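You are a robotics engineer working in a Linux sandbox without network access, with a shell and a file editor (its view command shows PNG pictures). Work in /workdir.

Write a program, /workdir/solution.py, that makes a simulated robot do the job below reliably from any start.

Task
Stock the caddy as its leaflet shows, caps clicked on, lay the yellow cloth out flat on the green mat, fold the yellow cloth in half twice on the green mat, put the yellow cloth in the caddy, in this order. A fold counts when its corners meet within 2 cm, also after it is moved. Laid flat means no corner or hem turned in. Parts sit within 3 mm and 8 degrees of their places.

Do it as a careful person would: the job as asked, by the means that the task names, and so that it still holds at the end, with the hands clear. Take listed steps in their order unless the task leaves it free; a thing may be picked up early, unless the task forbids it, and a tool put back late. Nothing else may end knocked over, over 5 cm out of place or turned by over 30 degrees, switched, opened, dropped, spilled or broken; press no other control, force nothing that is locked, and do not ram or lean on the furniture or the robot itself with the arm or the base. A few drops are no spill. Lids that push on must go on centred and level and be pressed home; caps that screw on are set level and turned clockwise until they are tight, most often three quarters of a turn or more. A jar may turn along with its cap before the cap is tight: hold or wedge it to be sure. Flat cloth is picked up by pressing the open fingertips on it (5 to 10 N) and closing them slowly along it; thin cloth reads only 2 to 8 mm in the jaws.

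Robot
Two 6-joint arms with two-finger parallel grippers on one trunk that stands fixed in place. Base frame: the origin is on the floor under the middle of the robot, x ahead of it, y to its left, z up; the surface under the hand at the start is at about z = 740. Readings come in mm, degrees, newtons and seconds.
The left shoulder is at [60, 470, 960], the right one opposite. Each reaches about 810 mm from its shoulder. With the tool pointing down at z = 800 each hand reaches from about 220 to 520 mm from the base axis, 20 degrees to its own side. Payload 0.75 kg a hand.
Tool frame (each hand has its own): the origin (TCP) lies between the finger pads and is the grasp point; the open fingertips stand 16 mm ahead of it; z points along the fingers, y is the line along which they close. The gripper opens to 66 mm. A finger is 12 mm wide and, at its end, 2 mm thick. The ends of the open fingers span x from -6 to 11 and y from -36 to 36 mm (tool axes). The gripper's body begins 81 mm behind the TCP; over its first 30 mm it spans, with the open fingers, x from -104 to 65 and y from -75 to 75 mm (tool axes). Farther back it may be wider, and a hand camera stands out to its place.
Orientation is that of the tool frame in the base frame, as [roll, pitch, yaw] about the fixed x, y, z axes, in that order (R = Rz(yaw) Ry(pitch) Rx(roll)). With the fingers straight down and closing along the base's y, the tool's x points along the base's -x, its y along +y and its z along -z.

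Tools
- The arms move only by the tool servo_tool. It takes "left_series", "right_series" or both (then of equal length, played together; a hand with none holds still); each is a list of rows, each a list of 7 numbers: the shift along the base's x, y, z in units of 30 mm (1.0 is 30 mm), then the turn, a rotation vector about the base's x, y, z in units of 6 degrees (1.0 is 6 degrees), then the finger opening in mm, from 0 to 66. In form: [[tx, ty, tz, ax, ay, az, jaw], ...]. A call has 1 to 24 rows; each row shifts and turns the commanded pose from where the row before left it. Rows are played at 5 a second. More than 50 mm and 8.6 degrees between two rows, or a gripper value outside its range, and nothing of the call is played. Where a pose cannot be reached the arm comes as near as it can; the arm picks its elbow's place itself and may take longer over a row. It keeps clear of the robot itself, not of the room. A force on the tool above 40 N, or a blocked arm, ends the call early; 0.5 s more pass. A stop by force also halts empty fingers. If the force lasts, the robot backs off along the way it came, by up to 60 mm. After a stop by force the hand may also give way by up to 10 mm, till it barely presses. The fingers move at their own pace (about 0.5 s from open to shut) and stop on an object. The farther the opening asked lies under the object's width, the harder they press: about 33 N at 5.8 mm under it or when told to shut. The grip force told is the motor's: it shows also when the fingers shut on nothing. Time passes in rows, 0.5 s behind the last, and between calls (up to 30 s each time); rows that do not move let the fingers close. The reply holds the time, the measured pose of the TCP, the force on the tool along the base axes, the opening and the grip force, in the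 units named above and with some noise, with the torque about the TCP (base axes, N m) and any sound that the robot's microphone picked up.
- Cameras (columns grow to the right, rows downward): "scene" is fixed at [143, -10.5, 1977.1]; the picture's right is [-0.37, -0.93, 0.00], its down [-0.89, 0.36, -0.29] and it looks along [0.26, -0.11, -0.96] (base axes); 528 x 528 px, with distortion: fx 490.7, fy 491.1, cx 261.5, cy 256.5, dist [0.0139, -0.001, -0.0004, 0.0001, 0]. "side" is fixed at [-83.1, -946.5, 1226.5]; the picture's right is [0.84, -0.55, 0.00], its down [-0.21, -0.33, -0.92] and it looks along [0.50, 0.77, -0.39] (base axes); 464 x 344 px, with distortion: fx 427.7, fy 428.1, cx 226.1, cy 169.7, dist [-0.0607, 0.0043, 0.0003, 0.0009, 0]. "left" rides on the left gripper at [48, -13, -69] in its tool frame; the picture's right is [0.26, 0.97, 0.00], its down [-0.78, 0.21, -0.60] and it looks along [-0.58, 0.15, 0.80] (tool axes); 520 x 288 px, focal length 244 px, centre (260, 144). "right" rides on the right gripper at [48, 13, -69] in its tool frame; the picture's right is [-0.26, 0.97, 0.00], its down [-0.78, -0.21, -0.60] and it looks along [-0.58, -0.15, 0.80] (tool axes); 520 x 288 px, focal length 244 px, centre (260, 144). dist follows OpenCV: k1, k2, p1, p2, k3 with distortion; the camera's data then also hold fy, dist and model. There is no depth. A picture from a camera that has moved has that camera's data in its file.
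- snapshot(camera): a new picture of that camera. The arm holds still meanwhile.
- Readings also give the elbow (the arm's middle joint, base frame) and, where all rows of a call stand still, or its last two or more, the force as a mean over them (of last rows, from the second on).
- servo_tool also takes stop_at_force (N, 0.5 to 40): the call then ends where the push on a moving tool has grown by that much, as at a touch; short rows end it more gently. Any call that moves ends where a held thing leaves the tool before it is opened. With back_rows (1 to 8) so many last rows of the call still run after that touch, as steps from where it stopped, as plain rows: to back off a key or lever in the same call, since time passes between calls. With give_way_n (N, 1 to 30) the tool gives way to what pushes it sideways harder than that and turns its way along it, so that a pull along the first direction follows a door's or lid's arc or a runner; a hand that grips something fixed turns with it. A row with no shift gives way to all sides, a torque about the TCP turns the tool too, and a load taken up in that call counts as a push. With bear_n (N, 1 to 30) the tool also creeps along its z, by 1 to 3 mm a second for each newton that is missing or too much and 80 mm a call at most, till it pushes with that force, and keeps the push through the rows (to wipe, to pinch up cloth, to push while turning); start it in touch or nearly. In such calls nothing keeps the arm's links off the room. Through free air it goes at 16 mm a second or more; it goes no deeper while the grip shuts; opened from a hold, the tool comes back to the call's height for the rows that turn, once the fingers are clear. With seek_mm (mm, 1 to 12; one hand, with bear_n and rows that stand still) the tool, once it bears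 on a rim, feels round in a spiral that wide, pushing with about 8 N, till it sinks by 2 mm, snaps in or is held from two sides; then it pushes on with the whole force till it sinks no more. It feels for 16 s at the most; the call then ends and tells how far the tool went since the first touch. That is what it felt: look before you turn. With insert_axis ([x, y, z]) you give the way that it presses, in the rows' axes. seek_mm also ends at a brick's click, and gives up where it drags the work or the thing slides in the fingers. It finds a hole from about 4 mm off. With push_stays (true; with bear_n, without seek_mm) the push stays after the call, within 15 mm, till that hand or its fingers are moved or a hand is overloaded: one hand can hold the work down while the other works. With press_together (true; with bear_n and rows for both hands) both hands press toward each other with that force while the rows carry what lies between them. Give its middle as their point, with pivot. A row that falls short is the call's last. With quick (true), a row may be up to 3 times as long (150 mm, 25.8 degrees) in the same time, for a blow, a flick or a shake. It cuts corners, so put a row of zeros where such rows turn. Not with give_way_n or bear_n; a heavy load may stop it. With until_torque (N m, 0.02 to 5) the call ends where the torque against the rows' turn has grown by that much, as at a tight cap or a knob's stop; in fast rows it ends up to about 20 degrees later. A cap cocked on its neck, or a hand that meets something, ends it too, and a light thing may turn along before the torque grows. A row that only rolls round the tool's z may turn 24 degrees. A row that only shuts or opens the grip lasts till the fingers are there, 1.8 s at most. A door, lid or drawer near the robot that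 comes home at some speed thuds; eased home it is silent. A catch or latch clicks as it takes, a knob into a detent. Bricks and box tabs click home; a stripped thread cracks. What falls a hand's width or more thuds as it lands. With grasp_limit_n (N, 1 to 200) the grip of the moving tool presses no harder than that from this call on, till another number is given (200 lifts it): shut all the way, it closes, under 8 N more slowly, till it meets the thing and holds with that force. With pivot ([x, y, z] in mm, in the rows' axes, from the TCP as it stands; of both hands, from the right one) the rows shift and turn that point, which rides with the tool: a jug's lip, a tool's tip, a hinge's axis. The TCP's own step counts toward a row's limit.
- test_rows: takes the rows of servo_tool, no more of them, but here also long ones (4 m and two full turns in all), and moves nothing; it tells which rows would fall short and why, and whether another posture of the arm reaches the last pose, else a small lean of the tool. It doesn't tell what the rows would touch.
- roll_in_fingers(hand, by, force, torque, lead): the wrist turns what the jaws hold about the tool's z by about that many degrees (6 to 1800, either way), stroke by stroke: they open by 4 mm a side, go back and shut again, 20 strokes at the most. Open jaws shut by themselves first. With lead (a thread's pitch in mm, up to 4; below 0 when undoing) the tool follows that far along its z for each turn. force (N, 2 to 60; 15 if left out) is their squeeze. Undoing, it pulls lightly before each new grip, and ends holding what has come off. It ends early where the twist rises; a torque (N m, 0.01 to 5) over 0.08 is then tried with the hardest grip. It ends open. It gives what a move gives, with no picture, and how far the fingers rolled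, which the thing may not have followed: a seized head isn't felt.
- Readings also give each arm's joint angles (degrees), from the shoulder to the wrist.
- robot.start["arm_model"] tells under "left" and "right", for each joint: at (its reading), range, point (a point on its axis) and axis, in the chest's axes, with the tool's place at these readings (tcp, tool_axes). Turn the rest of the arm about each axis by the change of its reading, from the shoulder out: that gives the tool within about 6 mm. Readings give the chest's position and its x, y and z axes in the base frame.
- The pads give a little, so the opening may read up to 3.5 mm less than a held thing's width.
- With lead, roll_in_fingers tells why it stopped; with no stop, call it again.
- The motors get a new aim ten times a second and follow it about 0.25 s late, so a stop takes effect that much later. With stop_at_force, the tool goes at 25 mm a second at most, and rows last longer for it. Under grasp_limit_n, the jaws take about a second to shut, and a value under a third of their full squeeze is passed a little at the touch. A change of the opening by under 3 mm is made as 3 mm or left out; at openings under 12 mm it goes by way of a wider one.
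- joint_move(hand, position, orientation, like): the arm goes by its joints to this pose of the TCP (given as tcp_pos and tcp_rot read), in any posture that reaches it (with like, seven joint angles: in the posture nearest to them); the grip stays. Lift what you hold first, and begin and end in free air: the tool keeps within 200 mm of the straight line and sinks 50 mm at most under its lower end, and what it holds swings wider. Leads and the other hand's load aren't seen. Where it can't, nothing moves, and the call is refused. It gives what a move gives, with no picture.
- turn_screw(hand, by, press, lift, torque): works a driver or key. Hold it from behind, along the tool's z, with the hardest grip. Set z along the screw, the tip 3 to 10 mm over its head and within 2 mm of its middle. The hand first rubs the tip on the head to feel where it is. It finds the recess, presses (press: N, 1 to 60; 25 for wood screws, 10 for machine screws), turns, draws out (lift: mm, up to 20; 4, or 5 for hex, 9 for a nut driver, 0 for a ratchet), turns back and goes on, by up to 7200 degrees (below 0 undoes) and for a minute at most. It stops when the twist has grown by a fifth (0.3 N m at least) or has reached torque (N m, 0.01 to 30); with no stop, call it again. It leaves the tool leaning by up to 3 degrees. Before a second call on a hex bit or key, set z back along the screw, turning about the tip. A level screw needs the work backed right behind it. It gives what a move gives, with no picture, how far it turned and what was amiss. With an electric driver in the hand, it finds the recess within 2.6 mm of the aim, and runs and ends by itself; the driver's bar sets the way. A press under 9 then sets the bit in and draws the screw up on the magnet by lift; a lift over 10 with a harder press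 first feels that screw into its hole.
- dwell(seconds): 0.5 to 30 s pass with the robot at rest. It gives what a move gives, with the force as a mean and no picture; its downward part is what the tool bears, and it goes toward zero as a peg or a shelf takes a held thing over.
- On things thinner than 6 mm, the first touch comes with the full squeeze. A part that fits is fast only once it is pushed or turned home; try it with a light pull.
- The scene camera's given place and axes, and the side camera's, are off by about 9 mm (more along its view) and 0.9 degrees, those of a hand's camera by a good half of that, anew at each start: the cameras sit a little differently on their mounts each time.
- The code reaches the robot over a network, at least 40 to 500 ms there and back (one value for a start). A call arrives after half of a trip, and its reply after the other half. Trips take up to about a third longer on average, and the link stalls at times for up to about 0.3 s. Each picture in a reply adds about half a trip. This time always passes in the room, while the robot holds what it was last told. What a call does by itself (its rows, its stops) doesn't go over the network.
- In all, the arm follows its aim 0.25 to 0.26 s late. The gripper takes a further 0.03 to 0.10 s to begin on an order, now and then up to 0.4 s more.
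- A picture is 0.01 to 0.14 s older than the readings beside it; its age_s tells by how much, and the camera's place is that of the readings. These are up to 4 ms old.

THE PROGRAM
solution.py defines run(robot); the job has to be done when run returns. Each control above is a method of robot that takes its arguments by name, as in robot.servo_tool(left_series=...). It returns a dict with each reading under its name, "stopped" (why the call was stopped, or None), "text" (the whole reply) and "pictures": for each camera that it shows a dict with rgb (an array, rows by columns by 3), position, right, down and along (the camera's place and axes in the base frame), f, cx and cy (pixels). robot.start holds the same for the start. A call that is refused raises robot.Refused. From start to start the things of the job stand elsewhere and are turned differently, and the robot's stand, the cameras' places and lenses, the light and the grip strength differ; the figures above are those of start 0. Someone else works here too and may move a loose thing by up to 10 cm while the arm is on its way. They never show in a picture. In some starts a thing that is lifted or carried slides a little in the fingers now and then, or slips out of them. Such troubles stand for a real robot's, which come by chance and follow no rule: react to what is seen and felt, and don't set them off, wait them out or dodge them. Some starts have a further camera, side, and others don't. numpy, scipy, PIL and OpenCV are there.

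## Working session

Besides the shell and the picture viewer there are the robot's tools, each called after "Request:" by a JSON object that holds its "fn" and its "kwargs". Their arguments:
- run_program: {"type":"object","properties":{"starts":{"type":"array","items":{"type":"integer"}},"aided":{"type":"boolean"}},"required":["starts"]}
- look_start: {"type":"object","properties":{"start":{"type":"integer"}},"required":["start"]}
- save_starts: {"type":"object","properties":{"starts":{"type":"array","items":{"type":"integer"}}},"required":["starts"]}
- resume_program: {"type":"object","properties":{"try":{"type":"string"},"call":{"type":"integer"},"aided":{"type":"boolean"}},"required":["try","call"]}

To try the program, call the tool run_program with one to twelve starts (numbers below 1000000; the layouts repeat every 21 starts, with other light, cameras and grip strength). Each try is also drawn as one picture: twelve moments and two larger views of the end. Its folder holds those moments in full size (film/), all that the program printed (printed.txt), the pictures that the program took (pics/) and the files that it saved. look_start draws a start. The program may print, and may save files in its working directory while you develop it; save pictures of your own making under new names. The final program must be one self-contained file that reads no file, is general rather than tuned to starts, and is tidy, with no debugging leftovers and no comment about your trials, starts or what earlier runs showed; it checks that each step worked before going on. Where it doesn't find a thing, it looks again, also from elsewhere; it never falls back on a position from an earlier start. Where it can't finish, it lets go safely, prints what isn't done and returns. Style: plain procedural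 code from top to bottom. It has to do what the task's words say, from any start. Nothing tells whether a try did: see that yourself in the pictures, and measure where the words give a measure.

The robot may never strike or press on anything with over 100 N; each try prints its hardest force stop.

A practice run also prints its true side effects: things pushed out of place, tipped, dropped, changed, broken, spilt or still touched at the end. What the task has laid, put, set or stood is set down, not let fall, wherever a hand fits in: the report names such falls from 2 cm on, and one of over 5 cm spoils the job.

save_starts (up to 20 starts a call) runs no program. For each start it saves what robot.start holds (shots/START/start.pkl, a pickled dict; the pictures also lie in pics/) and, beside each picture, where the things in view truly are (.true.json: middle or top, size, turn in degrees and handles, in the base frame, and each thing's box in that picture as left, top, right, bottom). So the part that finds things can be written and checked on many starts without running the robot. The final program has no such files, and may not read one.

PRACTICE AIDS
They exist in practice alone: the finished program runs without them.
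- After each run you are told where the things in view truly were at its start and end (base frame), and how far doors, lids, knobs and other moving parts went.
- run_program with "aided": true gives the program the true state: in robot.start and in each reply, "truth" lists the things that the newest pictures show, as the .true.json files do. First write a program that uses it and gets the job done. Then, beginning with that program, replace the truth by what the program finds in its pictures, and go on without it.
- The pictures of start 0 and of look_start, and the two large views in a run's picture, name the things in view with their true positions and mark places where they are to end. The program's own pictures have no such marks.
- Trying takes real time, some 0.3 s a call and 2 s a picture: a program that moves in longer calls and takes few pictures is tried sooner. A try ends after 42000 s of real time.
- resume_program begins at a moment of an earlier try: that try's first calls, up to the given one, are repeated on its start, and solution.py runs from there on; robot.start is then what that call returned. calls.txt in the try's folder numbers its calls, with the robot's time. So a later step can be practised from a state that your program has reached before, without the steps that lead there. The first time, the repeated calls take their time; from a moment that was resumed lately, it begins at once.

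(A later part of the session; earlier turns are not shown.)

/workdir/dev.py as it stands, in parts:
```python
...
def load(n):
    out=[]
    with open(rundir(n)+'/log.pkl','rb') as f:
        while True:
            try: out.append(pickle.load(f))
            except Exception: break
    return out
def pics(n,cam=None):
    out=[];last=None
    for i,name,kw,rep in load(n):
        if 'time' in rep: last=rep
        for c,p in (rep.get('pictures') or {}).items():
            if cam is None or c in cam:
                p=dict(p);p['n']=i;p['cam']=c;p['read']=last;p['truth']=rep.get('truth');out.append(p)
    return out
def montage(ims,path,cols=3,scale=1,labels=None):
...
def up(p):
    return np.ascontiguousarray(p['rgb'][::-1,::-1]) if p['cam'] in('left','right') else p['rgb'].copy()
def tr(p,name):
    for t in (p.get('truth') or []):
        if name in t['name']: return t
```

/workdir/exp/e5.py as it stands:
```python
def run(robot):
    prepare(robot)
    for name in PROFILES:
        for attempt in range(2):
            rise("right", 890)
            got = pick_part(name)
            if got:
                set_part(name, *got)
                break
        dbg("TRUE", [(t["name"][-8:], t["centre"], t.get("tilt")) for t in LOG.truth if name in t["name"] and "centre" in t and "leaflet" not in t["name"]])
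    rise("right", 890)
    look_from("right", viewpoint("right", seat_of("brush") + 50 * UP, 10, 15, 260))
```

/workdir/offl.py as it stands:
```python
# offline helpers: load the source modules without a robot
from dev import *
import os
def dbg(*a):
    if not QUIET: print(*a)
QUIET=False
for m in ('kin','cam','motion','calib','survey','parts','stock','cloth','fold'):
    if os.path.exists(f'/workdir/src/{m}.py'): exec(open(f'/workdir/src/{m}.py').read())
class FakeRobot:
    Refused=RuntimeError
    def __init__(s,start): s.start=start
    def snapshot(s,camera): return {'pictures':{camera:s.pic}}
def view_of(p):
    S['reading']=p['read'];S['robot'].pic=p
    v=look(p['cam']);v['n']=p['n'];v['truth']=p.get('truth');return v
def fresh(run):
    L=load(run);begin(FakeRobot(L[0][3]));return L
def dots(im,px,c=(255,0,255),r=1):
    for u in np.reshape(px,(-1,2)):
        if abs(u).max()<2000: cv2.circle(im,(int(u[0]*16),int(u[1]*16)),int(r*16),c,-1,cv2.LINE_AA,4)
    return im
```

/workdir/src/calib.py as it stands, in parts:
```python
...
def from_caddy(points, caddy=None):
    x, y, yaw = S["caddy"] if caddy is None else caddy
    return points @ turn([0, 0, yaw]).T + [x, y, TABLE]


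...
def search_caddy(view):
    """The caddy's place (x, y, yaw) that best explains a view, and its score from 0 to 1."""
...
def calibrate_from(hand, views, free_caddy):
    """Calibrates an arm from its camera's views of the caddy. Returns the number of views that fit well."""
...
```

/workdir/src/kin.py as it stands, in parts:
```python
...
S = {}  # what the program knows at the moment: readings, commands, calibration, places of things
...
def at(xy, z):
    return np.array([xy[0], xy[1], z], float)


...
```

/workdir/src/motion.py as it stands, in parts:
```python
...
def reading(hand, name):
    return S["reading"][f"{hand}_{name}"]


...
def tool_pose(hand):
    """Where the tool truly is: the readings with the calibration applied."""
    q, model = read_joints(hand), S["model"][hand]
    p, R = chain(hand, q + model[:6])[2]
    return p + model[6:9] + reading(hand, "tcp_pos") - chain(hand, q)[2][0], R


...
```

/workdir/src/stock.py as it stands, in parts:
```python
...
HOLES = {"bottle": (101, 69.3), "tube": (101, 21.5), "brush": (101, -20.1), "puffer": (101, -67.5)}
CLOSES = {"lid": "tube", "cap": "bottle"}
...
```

Request:
{"fn": "run_program", "kwargs": {"starts": [0,5,13], "aided": true}}

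```text
start 0: the program crashed; ended at 123 s after 92 calls; force stops 0; side effects: none; picture: runs/007_start0/film.png
truly, at the start (base frame, mm): blue spray bottle middle [393.0, -454.0, 793.0], turned -93.0 degrees; swab tube middle [340.0, -459.0, 781.0], turned 42.0 degrees; yellow dusting brush middle [289.0, -250.0, 785.0], turned -97.0 degrees; red air puffer middle [359.0, -151.0, 796.0], turned -36.0 degrees; orange spray cap middle [302.0, -512.0, 752.0], turned -149.0 degrees; green swab lid middle [290.0, -336.0, 748.0], turned -67.0 degrees; yellow cloth middle [494.0, -137.0, 763.0], its own corners [[464.0, -95.0, 741.0], [408.0, -142.0, 764.0], [572.0, -219.0, 768.0], [532.0, -92.0, 741.0]], 22% lying open; green mat top [575.0, -34.0, 740.0], turned -90.0 degrees; caddy top [471.0, -310.0, 744.0], turned -90.0 degrees; white cleaning caddy middle [500.0, -310.0, 754.0], turned -90.0 degrees; brass thumb nut middle [357.0, -620.0, 750.0], turned -90.0 degrees; finned aluminium block middle [447.0, -648.0, 757.0], turned -86.0 degrees; burnt processor middle [262.0, -633.0, 755.0], turned -90.0 degrees; caddy leaflet middle [763.0, -215.0, 873.0], turned -88.0 degrees; pink chip rest middle [262.0, -633.0, 746.0], turned -90.0 degrees; brass thumb nut middle [357.0, -676.0, 750.0], turned -90.0 degrees
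truly, at the end (base frame, mm): blue spray bottle middle [601.0, -240.0, 797.0], turned -114.0 degrees; swab tube middle [602.0, -287.0, 785.0], turned 145.0 degrees; yellow dusting brush middle [289.0, -250.0, 785.0], turned -97.0 degrees; red air puffer middle [359.0, -151.0, 796.0], turned -36.0 degrees; orange spray cap middle [302.0, -512.0, 752.0], turned -149.0 degrees; green swab lid middle [290.0, -336.0, 748.0], turned -67.0 degrees; yellow cloth middle [494.0, -137.0, 763.0], its own corners [[464.0, -95.0, 741.0], [408.0, -142.0, 764.0], [572.0, -219.0, 768.0], [532.0, -92.0, 741.0]], 22% lying open; green mat top [575.0, -34.0, 740.0], turned -90.0 degrees; caddy top [471.0, -310.0, 744.0], turned -90.0 degrees; white cleaning caddy middle [500.0, -310.0, 754.0], turned -90.0 degrees; white data lead middle [392.0, 672.0, 743.0]; brass thumb nut middle [357.0, -620.0, 750.0], turned -90.0 degrees
Traceback (most recent call last):
  File "solution.py", line 1139, in run
    _run(lg)
    ~~~~^^^^
  File "solution.py", line 1106, in run
    got = pick_part(name)
  File "solution.py", line 1007, in pick_part
    raise Stuck(f"the {name} is out of reach")
<run_path>.Stuck: the brush is out of reach

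start 5: the program ran to its end; ended at 300 s after 183 calls; force stops 0; side effects: none; picture: runs/007_start5/film.png
truly, at the start (base frame, mm): blue spray bottle middle [294.0, 38.0, 793.0], turned -24.0 degrees; swab tube middle [456.0, -414.0, 781.0], turned 94.0 degrees; yellow dusting brush middle [314.0, -206.0, 785.0], turned -88.0 degrees; red air puffer middle [491.0, -79.0, 796.0], turned 46.0 degrees; orange spray cap middle [314.0, -79.0, 752.0], turned -86.0 degrees; green swab lid middle [362.0, -398.0, 748.0], turned -97.0 degrees; yellow cloth middle [481.0, 24.0, 758.0], its own corners [[432.0, 59.0, 741.0], [399.0, -10.0, 747.0], [594.0, -38.0, 741.0], [481.0, 83.0, 748.0]], 28% lying open; green mat top [574.0, 15.0, 740.0], turned -90.0 degrees; caddy top [471.0, -260.0, 744.0], turned -90.0 degrees; white cleaning caddy middle [500.0, -260.0, 754.0], turned -90.0 degrees
truly, at the end (base frame, mm): blue spray bottle middle [600.0, -190.0, 797.0], turned -49.0 degrees; swab tube middle [601.0, -238.0, 785.0], turned 124.0 degrees; yellow dusting brush middle [584.0, -270.0, 804.0], turned -92.0 degrees; red air puffer middle [580.0, -341.0, 810.0], turned 71.0 degrees; orange spray cap middle [600.0, -190.0, 842.0], turned -73.0 degrees; green swab lid middle [601.0, -238.0, 825.0], turned -128.0 degrees; yellow cloth middle [481.0, 24.0, 758.0], its own corners [[432.0, 59.0, 741.0], [399.0, -10.0, 747.0], [594.0, -38.0, 741.0], [481.0, 83.0, 748.0]], 28% lying open; green mat top [574.0, 15.0, 740.0], turned -90.0 degrees; caddy top [469.0, -260.0, 744.0], turned -90.0 degrees; white cleaning caddy middle [498.0, -260.0, 754.0], turned -90.0 degrees; caddy leaflet middle [765.0, -224.0, 873.0], turned -88.0 degrees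; brass thumb nut middle [357.0, -570.0, 750.0], turned -90.0 degrees; finned aluminium block middle [447.0, -598.0, 757.0], turned -86.0 degrees; burnt processor middle [262.0, -583.0, 755.0], turned -90.0 degrees; brass thumb nut middle [357.0, -626.0, 750.0], turned -90.0 degrees; white data lead middle [392.0, 722.0, 743.0]

start 13: the program ran to its end; ended at 295 s after 197 calls; force stops 0; side effects: none; picture: runs/007_start13/film.png
truly, at the start (base frame, mm): blue spray bottle middle [504.0, 33.0, 793.0], turned 24.0 degrees; swab tube middle [326.0, -223.0, 781.0], turned 152.0 degrees; yellow dusting brush middle [424.0, -403.0, 785.0], turned -61.0 degrees; red air puffer middle [382.0, -82.0, 796.0], turned 68.0 degrees; orange spray cap middle [317.0, -281.0, 752.0], turned 93.0 degrees; green swab lid middle [374.0, -415.0, 748.0], turned -58.0 degrees; yellow cloth middle [426.0, 8.0, 758.0], its own corners [[401.0, 60.0, 741.0], [340.0, 4.0, 748.0], [508.0, -81.0, 741.0], [476.0, 65.0, 763.0]], 27% lying open; green mat top [574.0, 15.0, 740.0], turned -90.0 degrees; caddy top [471.0, -260.0, 744.0], turned -90.0 degrees; white cleaning caddy middle [500.0, -260.0, 754.0], turned -90.0 degrees; caddy leaflet middle [753.0, -246.0, 873.0], turned -90.0 degrees; brass thumb nut middle [357.0, -570.0, 750.0], turned -90.0 degrees
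truly, at the end (base frame, mm): blue spray bottle middle [508.0, -202.0, 761.0], turned -96.0 degrees; swab tube middle [600.0, -238.0, 785.0], turned -169.0 degrees; yellow dusting brush middle [601.0, -280.0, 789.0], turned 89.0 degrees; red air puffer middle [600.0, -329.0, 800.0], turned 67.0 degrees; orange spray cap middle [597.0, -195.0, 756.0], turned 163.0 degrees; green swab lid middle [600.0, -238.0, 825.0], turned 55.0 degrees; yellow cloth middle [427.0, 9.0, 756.0], its own corners [[401.0, 60.0, 741.0], [340.0, 4.0, 748.0], [508.0, -81.0, 741.0], [491.0, 73.0, 741.0]], 30% lying open; green mat top [574.0, 15.0, 740.0], turned -90.0 degrees; caddy top [469.0, -261.0, 744.0], turned -90.0 degrees; white cleaning caddy middle [498.0, -261.0, 754.0], turned -90.0 degrees; caddy leaflet middle [753.0, -246.0, 873.0], turned -90.0 degrees; brass thumb nut middle [357.0, -570.0, 750.0], turned -90.0 degrees; finned aluminium block middle [447.0, -598.0, 757.0], turned -86.0 degrees; burnt processor middle [262.0, -583.0, 755.0], turned -90.0 degrees; brass thumb nut middle [357.0, -626.0, 750.0], turned -90.0 degrees; pink chip rest middle [262.0, -583.0, 746.0], turned -90.0 degrees
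```

```bash
cd /workdir
grep -v "calib\|seen\|plans" runs/007_start5/dbg.txt | cut -c1-420
```

```text
[34 54s] first bottle [314.7  25.7   2.5] 0.79 0.89
[38 58s] second [314.5  24.3  -4.5] 0.96 [314.7  25.2  10.7] 0.76 20 63 30
[41 62s] off [ 0.2 -1.2 -1.2]
[42 63s] width 31.9 21.4
[47 69s] caddy [-0.3 -0.3 -0.1] 45 45
[51 74s] entry off [-0.2 -0.1  4.4]
[52 93s] {'stopped': None, 'time': 93.1, 'right_tcp_pos': [602.2, -201.6, 811.5], 'right_tcp_rot': [173.7, 21.5, -154.2], 'right_contact_force': [20.0, 9.2, 6.7], 'right_mean force': [1.47, -0.48, 9.57], 'right_ft_torque': [-0.16, -0.01, 0.16], 'right_gripper_width': 31.9, 'right_grasp_force': 21.2, 'the right tool went since the first touch': [-2.3, -1.7, -2.0], 'pictures': {}}
[52 93s] seat off [ 1.3 -1.5 -2.6] 
[56 96s] TRUE [('y bottle', [600.0, -190.0, 797.0], 0)]
[59 100s] first tube [ 461.7 -430.1    3.8] 0.93 0.94
[63 104s] second [ 460.6 -431.9    4.9] 0.85 [ 461.1 -431.7   10.7] 0.61 14 21 45
[66 108s] off [ 0.3 -0.6 -1. ]
[67 110s] width 22.7 18.4
[72 114s] caddy [-1.2 -2.6  0.1] 67 68
[76 119s] entry off [-0.6 -1.1  2.8]
[77 138s] {'stopped': None, 'time': 137.8, 'right_tcp_pos': [603.4, -245.8, 812.0], 'right_tcp_rot': [174.4, 16.9, -138.5], 'right_contact_force': [13.7, 6.0, 12.2], 'right_mean force': [2.18, -0.71, 10.15], 'right_ft_torque': [-0.25, 0.17, 0.12], 'right_gripper_width': 22.7, 'right_grasp_force': 17.7, 'the right tool went since the first touch': [0.3, -0.4, -3.6], 'pictures': {}}
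[77 138s] seat off [ 2.6 -0.  -3.6] 
[81 141s] TRUE [('wab tube', [601.0, -238.0, 785.0], 0)]
[84 145s] first brush [ 326. -219.    1.] 0.92 0.91
[88 150s] second [ 327.4 -222.1    4. ] 0.75 [ 327.2 -219.1    1.1] 0.6 20 91 88.18936349567943
[91 154s] off [-0.3 -0.4  0.3]
[92 156s] width 12.9 21.4
[97 161s] caddy [1.2 0.  0. ] 53 56
[101 165s] entry off [1.9 1.  5.3]
[102 184s] {'stopped': None, 'time': 183.5, 'right_tcp_pos': [607.5, -283.1, 843.1], 'right_tcp_rot': [-179.4, 27.4, -91.7], 'right_contact_force': [11.5, 4.4, 11.1], 'right_mean force': [0.45, 0.07, 10.19], 'right_ft_torque': [-0.14, -0.1, 0.1], 'right_gripper_width': 12.9, 'right_grasp_force': 21.7, 'the right tool went since the first touch': [-2.4, -1.6, -3.4], 'pictures': {}}
[102 184s] seat off [ 5.1  2.5 17.4] 
[106 186s] TRUE [('ng brush', [585.0, -270.0, 804.0], 26)]
[109 190s] first puffer [507.7 -96.8   0.2] 0.82 0.93
[113 194s] second [507.9 -97.8  -1.3] 0.88 [507.8 -97.4   3.7] 0.86 20 40 45
[116 197s] off [-0.   2.1  2. ]
[117 199s] width 37.2 12.4
[122 204s] caddy [-0.5  0.8  0. ] 53 53
[126 209s] entry off [1.7 0.7 5.9]
[127 214s] STOP stopped in row 4 (right hand): it sank and bears again, or is held from two sides; the commanded pose is now the measured one []
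[127 214s] {'stopped': 'stopped in row 4 (right hand): it sank and bears again, or is held from two sides; the commanded pose is now the measured one', 'time': 214.0, 'right_tcp_pos': [608.8, -334.2, 824.9], 'right_tcp_rot': [175.0, 24.6, -140.4], 'right_contact_force': [0.3, 1.0, 1.6], 'right_mean force': [4.73, -0.48, 9.2], 'right_ft_torque': [-0.1, -0.13, -0.04], 'right_gripper_width': 35.8, 'right_grasp_force': 1
[127 214s] seat off [ 3.3 -1.6 12.3] 
[131 218s] TRUE [('r puffer', [580.0, -339.0, 811.0], 30)]
[133 220s] first lid [ 368.1 -411.2   -8.8] 0.93 0.93
[137 226s] second [ 369.5 -415.4  -12.7] 0.85 [ 369.5 -415.4  -12.6] 0.62 14 86 60
[140 230s] off [0.5 0.7 0.3]
[141 232s] width 24.9 12.4
[146 237s] caddy [-0.  -1.3  0. ] 54 54
[150 241s] entry off [ 0.1 -1.   4. ]
[151 260s] {'stopped': None, 'time': 259.5, 'right_tcp_pos': [607.8, -238.2, 834.8], 'right_tcp_rot': [175.2, 18.6, -123.1], 'right_contact_force': [-14.6, -7.8, 10.6], 'right_mean force': [0.91, 0.19, 10.47], 'right_ft_torque': [-0.08, -0.26, -0.05], 'right_gripper_width': 24.4, 'right_grasp_force': 14.4, 'the right tool went since the first touch': [1.1, 3.5, -8.0], 'pictures': {}}
[151 260s] seat off [ 4.9  4.8 -6.9] 
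[155 262s] TRUE [('swab lid', [596.0, -236.0, 826.0], 4)]
[158 266s] first cap [330.  -90.8 -10.8] 0.93 1.0
[162 272s] second [328.8 -91.6 -10.1] 0.97 [329.  -91.6 -11.4] 0.99 20 10 30
[165 276s] off [0.6 1.8 1.5]
[166 278s] width 21.0 13.3
[171 283s] caddy [-1.5  1.3 -0.1] 47 48
[175 287s] entry off [ 0.4 -0.1  2.9]
[176 293s] STOP stopped in row 4 (right hand): it sank and bears again, or is held from two sides; the commanded pose is now the measured one []
[176 293s] {'stopped': 'stopped in row 4 (right hand): it sank and bears again, or is held from two sides; the commanded pose is now the measured one', 'time': 293.0, 'right_tcp_pos': [605.7, -198.2, 852.6], 'right_tcp_rot': [172.4, 21.5, -154.2], 'right_contact_force': [-3.2, -0.8, 3.1], 'right_mean force': [3.08, 1.34, 8.72], 'right_ft_torque': [-0.16, 0.04, 0.04], 'right_gripper_width': 20.7, 'right_grasp_force': 
[176 293s] seat off [ 2.6 -0.3 -4.1] snap
[180 296s] TRUE [('pray cap', [600.0, -190.0, 842.0], 0)]
```

```bash
cd /workdir && grep -v "calib\|seen\|plans\|'stopped'" runs/007_start13/dbg.txt | cut -c1-200; tail -5 runs/007_start0/dbg.txt | cut -c1-200; python3 - <<'E'
from dev import *
for n,name,kw,rep in load('runs/007_start0'):
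    if name=='test_rows' and n>83: print(n,rep['text'][:330])
E
```

```text
[34 47s] first bottle [497.6  28.8 -12.9] 0.43 0.7
[38 50s] second [495.   28.2 -13.5] 0.79 [496.8  28.7 -11.3] 0.6 38 34 0
[41 53s] off [0.  2.6 1.6]
[42 54s] width 32.5 22.1
[47 59s] caddy [-0.7  0.2  0.1] 10 12
[51 62s] entry off [-1.6  0.   3.3]
[52 80s] seat off [ 4.6  2.3 21.4] 
[56 83s] TRUE [('y bottle', [510.0, -202.0, 761.0], 90)]
[59 87s] first tube [ 237.5 -307.3   -6.9] 0.93 0.47
[63 91s] second [ 236.3 -306.4   -3.6] 0.31 [ 236.7 -306.6    5.5] 0.3 20 103 45
[65 96s] STOP None [('right hand out of reach, approached as far as the arm can', 'row 17 (row 17: joint 5 at its end (1 is at the shoulder); short by 7.0 mm and 7.0 degrees)')]
[66 96s] first tube [ 322.7 -224.7   13.6] 0.87 1.0
[70 102s] second [ 318.6 -224.3   10.9] 0.89 [ 318.7 -224.4   12.2] 0.61 20 -2 45
[73 105s] off [0.4 0.3 0.5]
[74 106s] width 22.8 19.1
[79 111s] caddy [-0.4 -0.4  0. ] 77 77
[83 114s] entry off [-0.9 -1.   2.4]
[84 133s] seat off [-0.8  0.  -1.4] 
[88 136s] TRUE [('wab tube', [599.0, -238.0, 786.0], 1)]
[91 140s] first brush [ 417.6 -404.9   23.6] 0.93 0.92
[95 144s] second [ 419.  -402.7   30.7] 0.63 [ 419.2 -404.2   32.6] 0.54 20 -66 89.63201804083181
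[98 147s] off [-0.7  0.3  0.1]
[99 148s] width 12.9 24.8
[104 156s] caddy [-1.5 -0.7  0.3] 92 94
[108 159s] entry off [-2.2  0.6  1.3]
[109 171s] STOP stopped in row 4 (right hand): it sank and bears again, or is held from two sides; the commanded pose is now the measured one []
[109 171s] seat off [ 3.7  1.7 -1.4] 
[113 174s] TRUE [('ng brush', [600.0, -280.0, 789.0], 0)]
[116 177s] first puffer [377.8 -85.2  -6. ] 0.8 0.95
[120 180s] second [377.3 -85.1  -7. ] 0.94 [377.4 -85.2  -8.6] 0.95 14 50 45
[123 183s] off [ 0.2 -0.1 -0.2]
[124 185s] width 35.3 13.1
[129 189s] caddy [-0.6  1.  -0.1] 83 85
[133 193s] entry off [0.2 1.5 4.7]
[134 203s] STOP stopped in row 4 (right hand): it sank and bears again, or is held from two sides; the commanded pose is now the measured one []
[134 203s] seat off [-2.6 -6.  14. ] 
[138 206s] TRUE [('r puffer', [586.0, -343.0, 812.0], 24)]
[140 208s] first lid [ 367.6 -416.1  -24.2] 0.93 0.92
[144 213s] second [ 367.6 -416.1  -24.2] 0.0 [ 367.6 -416.   -23.2] 0.36 14 -65 60
[147 217s] first lid [ 312.8 -428.1  -22.6] 0.93 0.84
[151 222s] second [ 314.7 -425.8  -22.7] 0.98 [ 314.7 -425.8  -22.4] 0.75 14 -81 60
[154 225s] off [3.4 1.3 1.2]
[155 227s] width 24.8 13.7
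[160 234s] caddy [-0.4 -1.9 -0. ] 51 53
[164 236s] entry off [-0.3  0.3  5.5]
[165 255s] seat off [ 4.8  4.3 -3.1] 
[169 257s] TRUE [('swab lid', [596.0, -236.0, 826.0], 3)]
[172 260s] first cap [ 313.2 -283.   -26.1] 0.93 0.92
[176 266s] second [ 311.8 -280.3  -22.6] 0.93 [ 311.8 -280.4  -20.9] 0.76 20 -39 30
[179 269s] off [-0.5 -0.8 -0.4]
[180 270s] width 20.6 14.5
[185 275s] caddy [-0.4  0.5  0.2] 45 47
[189 278s] entry off [-0.3 -2.   3.6]
[190 290s] seat off [ -1.7  -3.8 -59.1] 
[194 293s] TRUE [('pray cap', [597.0, -195.0, 756.0], 0)]
[77 115s] {'stopped': 'stopped in row 4 (right hand): it sank and bears again, or is held from two sides; the commanded pose is now the measured one', 'time': 115.0, 'right_tcp_pos': [602.6, -288.3, 8
[77 115s] seat off [ 2.9  1.  -1.3] 
[81 118s] TRUE [('wab tube', [602.0, -287.0, 785.0], 0)]
[84 122s] first brush [ 171.8 -198.9    1.7] 0.48 0.5
[84 122s] plans [[4.8, 8.0, 91.7, 90.4, 11.1], [6.5, 0.0, 91.7, 90.4, 11.1]]
85 right hand would fall short: row 2 (row 2: the arm would meet the robot's body; short by 36.0 mm and 0.0 degrees; no clear posture reaches the last pose from here)
86 right hand would fall short: row 2 (row 2: the arm would meet the robot's body; short by 36.0 mm and 0.0 degrees; no clear posture reaches the last pose from here)
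87 right hand would fall short: row 2 (row 2: the arm would meet the robot's body; short by 36.0 mm and 0.0 degrees; no clear posture reaches the last pose from here)
88 right hand would fall short: row 2 (row 2: the arm would meet the robot's body; short by 36.0 mm and 0.0 degrees; no clear posture reaches the last pose from here)
89 right hand would fall short: row 2 (row 2: the arm would meet the robot's body; short by 36.0 mm and 0.0 degrees; no clear posture reaches the last pose from here)
90 right hand would fall short: row 2 (row 2: the arm would meet the robot's body; short by 36.0 mm and 0.0 degrees; no clear posture reaches the last pose from here)
91 right hand would fall short: row 2 (row 2: the arm would meet the robot's body; short by 35.0 mm and 0.0 degrees; no clear posture reaches the last pose from here)
92 right hand would fall short: row 2 (row 2: the arm would meet the robot's body; short by 34.0 mm and 0.0 degrees; no clear posture reaches the last pose from here)
```

```bash
cd /workdir && python3 - <<'E'
from dev import *
ims=[];lab=[]
for st,ns in ((5,(47,50,97,100,103,106,122,125,128)),(13,(47,50,53,107,132,135))):
    for p in pics(f'runs/007_start{st}',['right']):
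        if p['n'] in ns: ims.append(up(p));lab.append(f"{st}:{p['n']}")
montage(ims,'v/a.jpg',3,1,lab)
E
```

```text
(no output)
```

View /workdir/v/a.jpg

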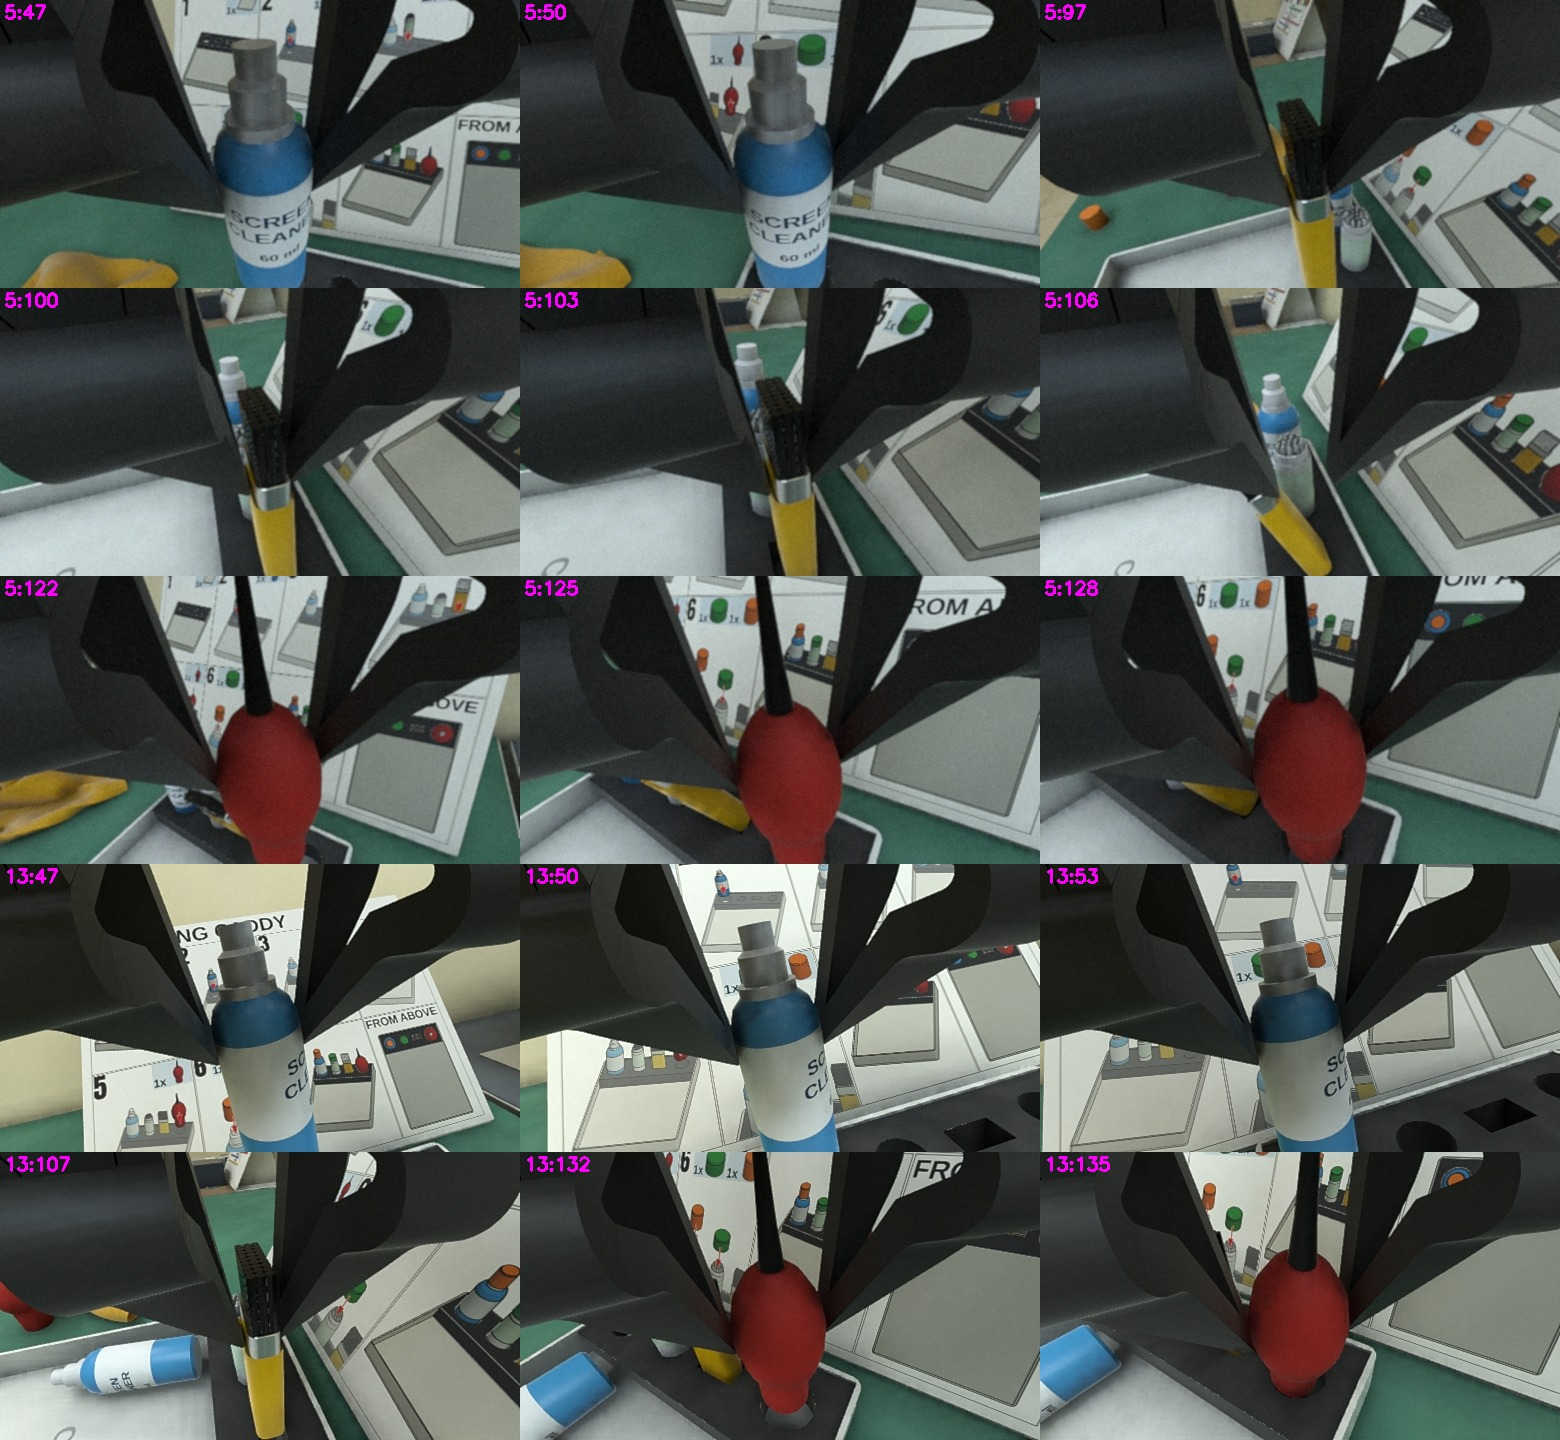

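```bash
cd /workdir && cat > replay.py <<'E'
# replays a logged run through the current source as far as the calls agree in kind; hooks can inspect
from offl import *
import offl
class Replay:
    Refused=RuntimeError
    def __init__(s,run): s.L=load(run);s.start=s.L[0][3];s.n=0;s.truth=s.start.get('truth');s.t=0
    def __getattr__(s,name):
        def g(**kw):
            s.n+=1
            if s.n>=len(s.L): raise EOFError
            n,nm,k,rep=s.L[s.n]
            assert nm==name,(n,nm,name)
            if rep.get('truth'): s.truth=rep['truth']
            return rep
        return g
E
cat > t11.py <<'E'
from offl import *
import pickle,re,sys
# calibrate offline, then evaluate looks against truth
N=dict(bottle='blue spray bottle',tube='swab tube',brush='yellow dusting brush',puffer='red air puffer',cap='orange spray cap',lid='green swab lid')
QUIET=True
for st in (5,13,0):
    r=f'runs/007_start{st}';L=fresh(r);P=[p for p in pics(r,['right']) if p['n']>0]
    R=[view_of(p) for p in P[:6]];S['caddy']=search_caddy(R[0])[0];calibrate_from('right',R,1)
    V={}
    for p in P[9:]:
        v=view_of(p);v['tool']=tool_pose('right');v['w']=reading('right','gripper_width');V[p['n']]=v
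    pickle.dump((V,{k:S[k] for k in('caddy','model','gain','fingers')}),open(f'/tmp/st{st}.pkl','wb'))
    c0=np.array(tr(L[0][3],'white cleaning')['centre'])
    for n,v in V.items():
        for name,full in N.items():
            t=tr(v,full);c=tr(v,'white cleaning')
            if t and v['w']<45 and v['w']>5:
                w=from_caddy(np.array(t['centre'])-at(c0,740));loc=(w-v['tool'][0])@v['tool'][1]
                if np.linalg.norm(loc)<40: print(st,n,name,'in tool',loc.round(1),'tilt',t['tilt'],'vs hole',(np.array(t['centre'])-c['centre'])[:2]-HOLES[CLOSES.get(name,name)] if c else None,'z',t['centre'][2]-t['size'][2]/2)
E
python3 t11.py | grep -v calib
```

```text
5 43 bottle in tool [ 2.6  2.4 13.2] tilt 0 vs hole [-307.   228.7] z 740.0
5 45 bottle in tool [ 2.2  1.6 12.3] tilt 0 vs hole [-304.   231.7] z 859.0
5 47 bottle in tool [ 2.9  4.1 12.7] tilt 1 vs hole [-48.   -4.3] z 868.0
5 50 bottle in tool [ 3.1  3.7 12.5] tilt 1 vs hole [-2.   3.7] z 780.0
5 53 bottle in tool [2.3 3.2 9.4] tilt 2 vs hole [-1.   0.7] z 745.0
5 68 tube in tool [ 3.9  3.2 23.3] tilt 1 vs hole [-144.  -173.5] z 740.5
5 70 tube in tool [ 4.2  3.1 23.5] tilt 2 vs hole [-141.  -175.5] z 861.5
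5 72 tube in tool [ 2.2  2.7 24.8] tilt 1 vs hole [-43.   -1.5] z 859.5
5 75 tube in tool [ 2.3  2.3 24.6] tilt 1 vs hole [2.  0.5] z 777.5
5 78 tube in tool [ 3.2  2.4 19.8] tilt 0 vs hole [ 1.  -0.5] z 744.5
5 93 brush in tool [ 7.2  1.2 24. ] tilt 1 vs hole [-287.    74.1] z 740.0
5 95 brush in tool [ 8.2  1.4 24.1] tilt 1 vs hole [-285.    74.1] z 861.0
5 97 brush in tool [ 6.1  0.9 24.2] tilt 0 vs hole [-47.   -8.9] z 858.0
5 100 brush in tool [ 6.8  0.3 23.6] tilt 1 vs hole [-1.  -0.9] z 774.0
5 103 brush in tool [ 5.9  0.6 19.4] tilt 4 vs hole [3.  0.1] z 766.0
5 118 puffer in tool [4.3 2.9 3.9] tilt 2 vs hole [-110.   250.5] z 740.0
5 120 puffer in tool [4.  3.2 3.1] tilt 2 vs hole [-108.   251.5] z 856.0
5 122 puffer in tool [3.  4.1 3. ] tilt 1 vs hole [-46.   -7.5] z 867.0
5 125 puffer in tool [4.  3.7 3.7] tilt 2 vs hole [-3.   1.5] z 778.0
5 128 puffer in tool [ 3.3  3.4 -4.1] tilt 7 vs hole [-1.  -2.5] z 764.0
5 142 lid in tool [-0.5  1.6 10.5] tilt 0 vs hole [-238.  -159.5] z 740.0
5 144 lid in tool [-1.1  1.2 10.7] tilt 0 vs hole [-238.  -159.5] z 862.0
5 146 lid in tool [ 0.7  2.6 10.9] tilt 1 vs hole [-43.   -7.5] z 854.0
5 149 lid in tool [ 0.2  2.1 11. ] tilt 0 vs hole [ 0.  -0.5] z 838.0
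5 152 lid in tool [-1.   2.7  2.6] tilt 3 vs hole [4.  5.5] z 817.0
5 155 lid in tool [ 5.2 -1.1  5.3] tilt 4 vs hole [-3.   2.5] z 818.0
5 167 cap in tool [5.6 2.2 9. ] tilt 0 vs hole [-287.   116.7] z 740.0
5 169 cap in tool [5.7 2.  8.8] tilt 1 vs hole [-288.   115.7] z 857.0
5 171 cap in tool [4.4 3.9 8.9] tilt 2 vs hole [-45.   -9.3] z 865.0
5 174 cap in tool [4.3 3.5 8.7] tilt 0 vs hole [-1.   2.7] z 863.0
5 177 cap in tool [3.2 3.3 5.5] tilt 0 vs hole [2.  0.7] z 830.0
5 180 cap in tool [15.   4.1 32.1] tilt 0 vs hole [1.  0.7] z 830.0
13 43 bottle in tool [ 7.4  0.4 16.2] tilt 2 vs hole [-98.  226.7] z 741.0
13 45 bottle in tool [ 8.2 -0.7 16.4] tilt 1 vs hole [-99.  225.7] z 849.0
13 47 bottle in tool [ 9.6 -1.2 16.3] tilt 3 vs hole [-40.  -12.3] z 871.0
13 50 bottle in tool [ 9.1 -0.4 16.3] tilt 2 vs hole [5.  0.7] z 778.0
13 53 bottle in tool [ 9.2 -0.3 15.3] tilt 0 vs hole [7.  1.7] z 766.0
13 75 tube in tool [ 9.3  0.6 25.1] tilt 0 vs hole [-275.    15.5] z 740.5
13 77 tube in tool [ 9.  -0.9 26.6] tilt 0 vs hole [-274.    16.5] z 860.5
13 79 tube in tool [ 8.3 -0.5 26.1] tilt 1 vs hole [-42.   -5.5] z 859.5
13 82 tube in tool [ 7.5  0.1 26.1] tilt 1 vs hole [4.  2.5] z 778.5
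13 85 tube in tool [ 9.3  0.3 23.6] tilt 1 vs hole [1.  1.5] z 744.5
13 100 brush in tool [10.5 -1.7 23.2] tilt 1 vs hole [-175.  -122.9] z 740.0
13 102 brush in tool [ 9.4 -2.3 24.3] tilt 1 vs hole [-170.  -120.9] z 860.0
13 104 brush in tool [ 9.2  2.1 24.5] tilt 3 vs hole [-46.  -12.9] z 859.0
13 107 brush in tool [ 9.7  1.6 24.2] tilt 1 vs hole [1.  1.1] z 779.0
13 110 brush in tool [ 8.9  1.9 22.3] tilt 0 vs hole [2.  1.1] z 744.0
13 125 puffer in tool [0.6 1.4 1.8] tilt 0 vs hole [-216.   246.5] z 740.0
13 127 puffer in tool [0.9 0.4 1.9] tilt 1 vs hole [-214.   248.5] z 857.0
13 129 puffer in tool [2.9 0.4 3.1] tilt 2 vs hole [-46.   -6.5] z 866.0
13 132 puffer in tool [2.2 0.9 2.6] tilt 1 vs hole [1.  2.5] z 777.0
13 135 puffer in tool [ 3.2  0.1 -3. ] tilt 12 vs hole [-4.  -7.5] z 762.0
13 156 lid in tool [ 2.2 -3.1 11.8] tilt 0 vs hole [-274.  -187.5] z 740.0
13 158 lid in tool [ 1.6 -3.2 12.1] tilt 1 vs hole [-276.  -187.5] z 861.0
13 160 lid in tool [ 1.6  1.5 12.1] tilt 1 vs hole [-46.   -9.5] z 856.0
13 163 lid in tool [ 1.9  0.5 11.4] tilt 0 vs hole [0.  0.5] z 838.0
13 166 lid in tool [0.5 0.9 8. ] tilt 1 vs hole [5.  4.5] z 817.0
13 169 lid in tool [ 7.5 -2.8 12.1] tilt 3 vs hole [-2.   2.5] z 818.0
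13 181 cap in tool [ 2.7 -1.6  6.6] tilt 1 vs hole [-281.   -89.3] z 741.0
13 183 cap in tool [ 1.7 -1.5  7.8] tilt 1 vs hole [-279.   -87.3] z 862.0
13 185 cap in tool [2.2 0.1 7.6] tilt 2 vs hole [-44.  -11.3] z 856.0
13 188 cap in tool [ 1.6 -0.1  8. ] tilt 1 vs hole [-2.   0.7] z 861.0
13 191 cap in tool [ 1.2 -0.3  7. ] tilt 0 vs hole [-1.  -4.3] z 772.0
0 43 bottle in tool [ 2.7  1.2 13.7] tilt 2 vs hole [-209.  -211.3] z 741.0
0 45 bottle in tool [ 3.   1.3 14. ] tilt 2 vs hole [-206.  -212.3] z 866.0
0 47 bottle in tool [ 2.9  2.3 13.8] tilt 3 vs hole [-45.   -7.3] z 854.0
0 50 bottle in tool [ 3.   1.8 13.9] tilt 2 vs hole [ 0.  -1.3] z 778.0
0 53 bottle in tool [ 3.5  2.2 12.4] tilt 1 vs hole [1.  1.7] z 744.0
0 68 tube in tool [ 7.5 -1.8 25.5] tilt 1 vs hole [-260.  -171.5] z 740.5
0 70 tube in tool [ 7.7 -1.9 26.3] tilt 1 vs hole [-258.  -171.5] z 862.5
0 72 tube in tool [ 7.1  2.7 25.8] tilt 1 vs hole [-44.   -4.5] z 856.5
0 75 tube in tool [ 7.7  2.2 25.2] tilt 1 vs hole [1.  1.5] z 778.5
0 78 tube in tool [ 7.9  2.7 24.1] tilt 2 vs hole [3.  1.5] z 744.5
```

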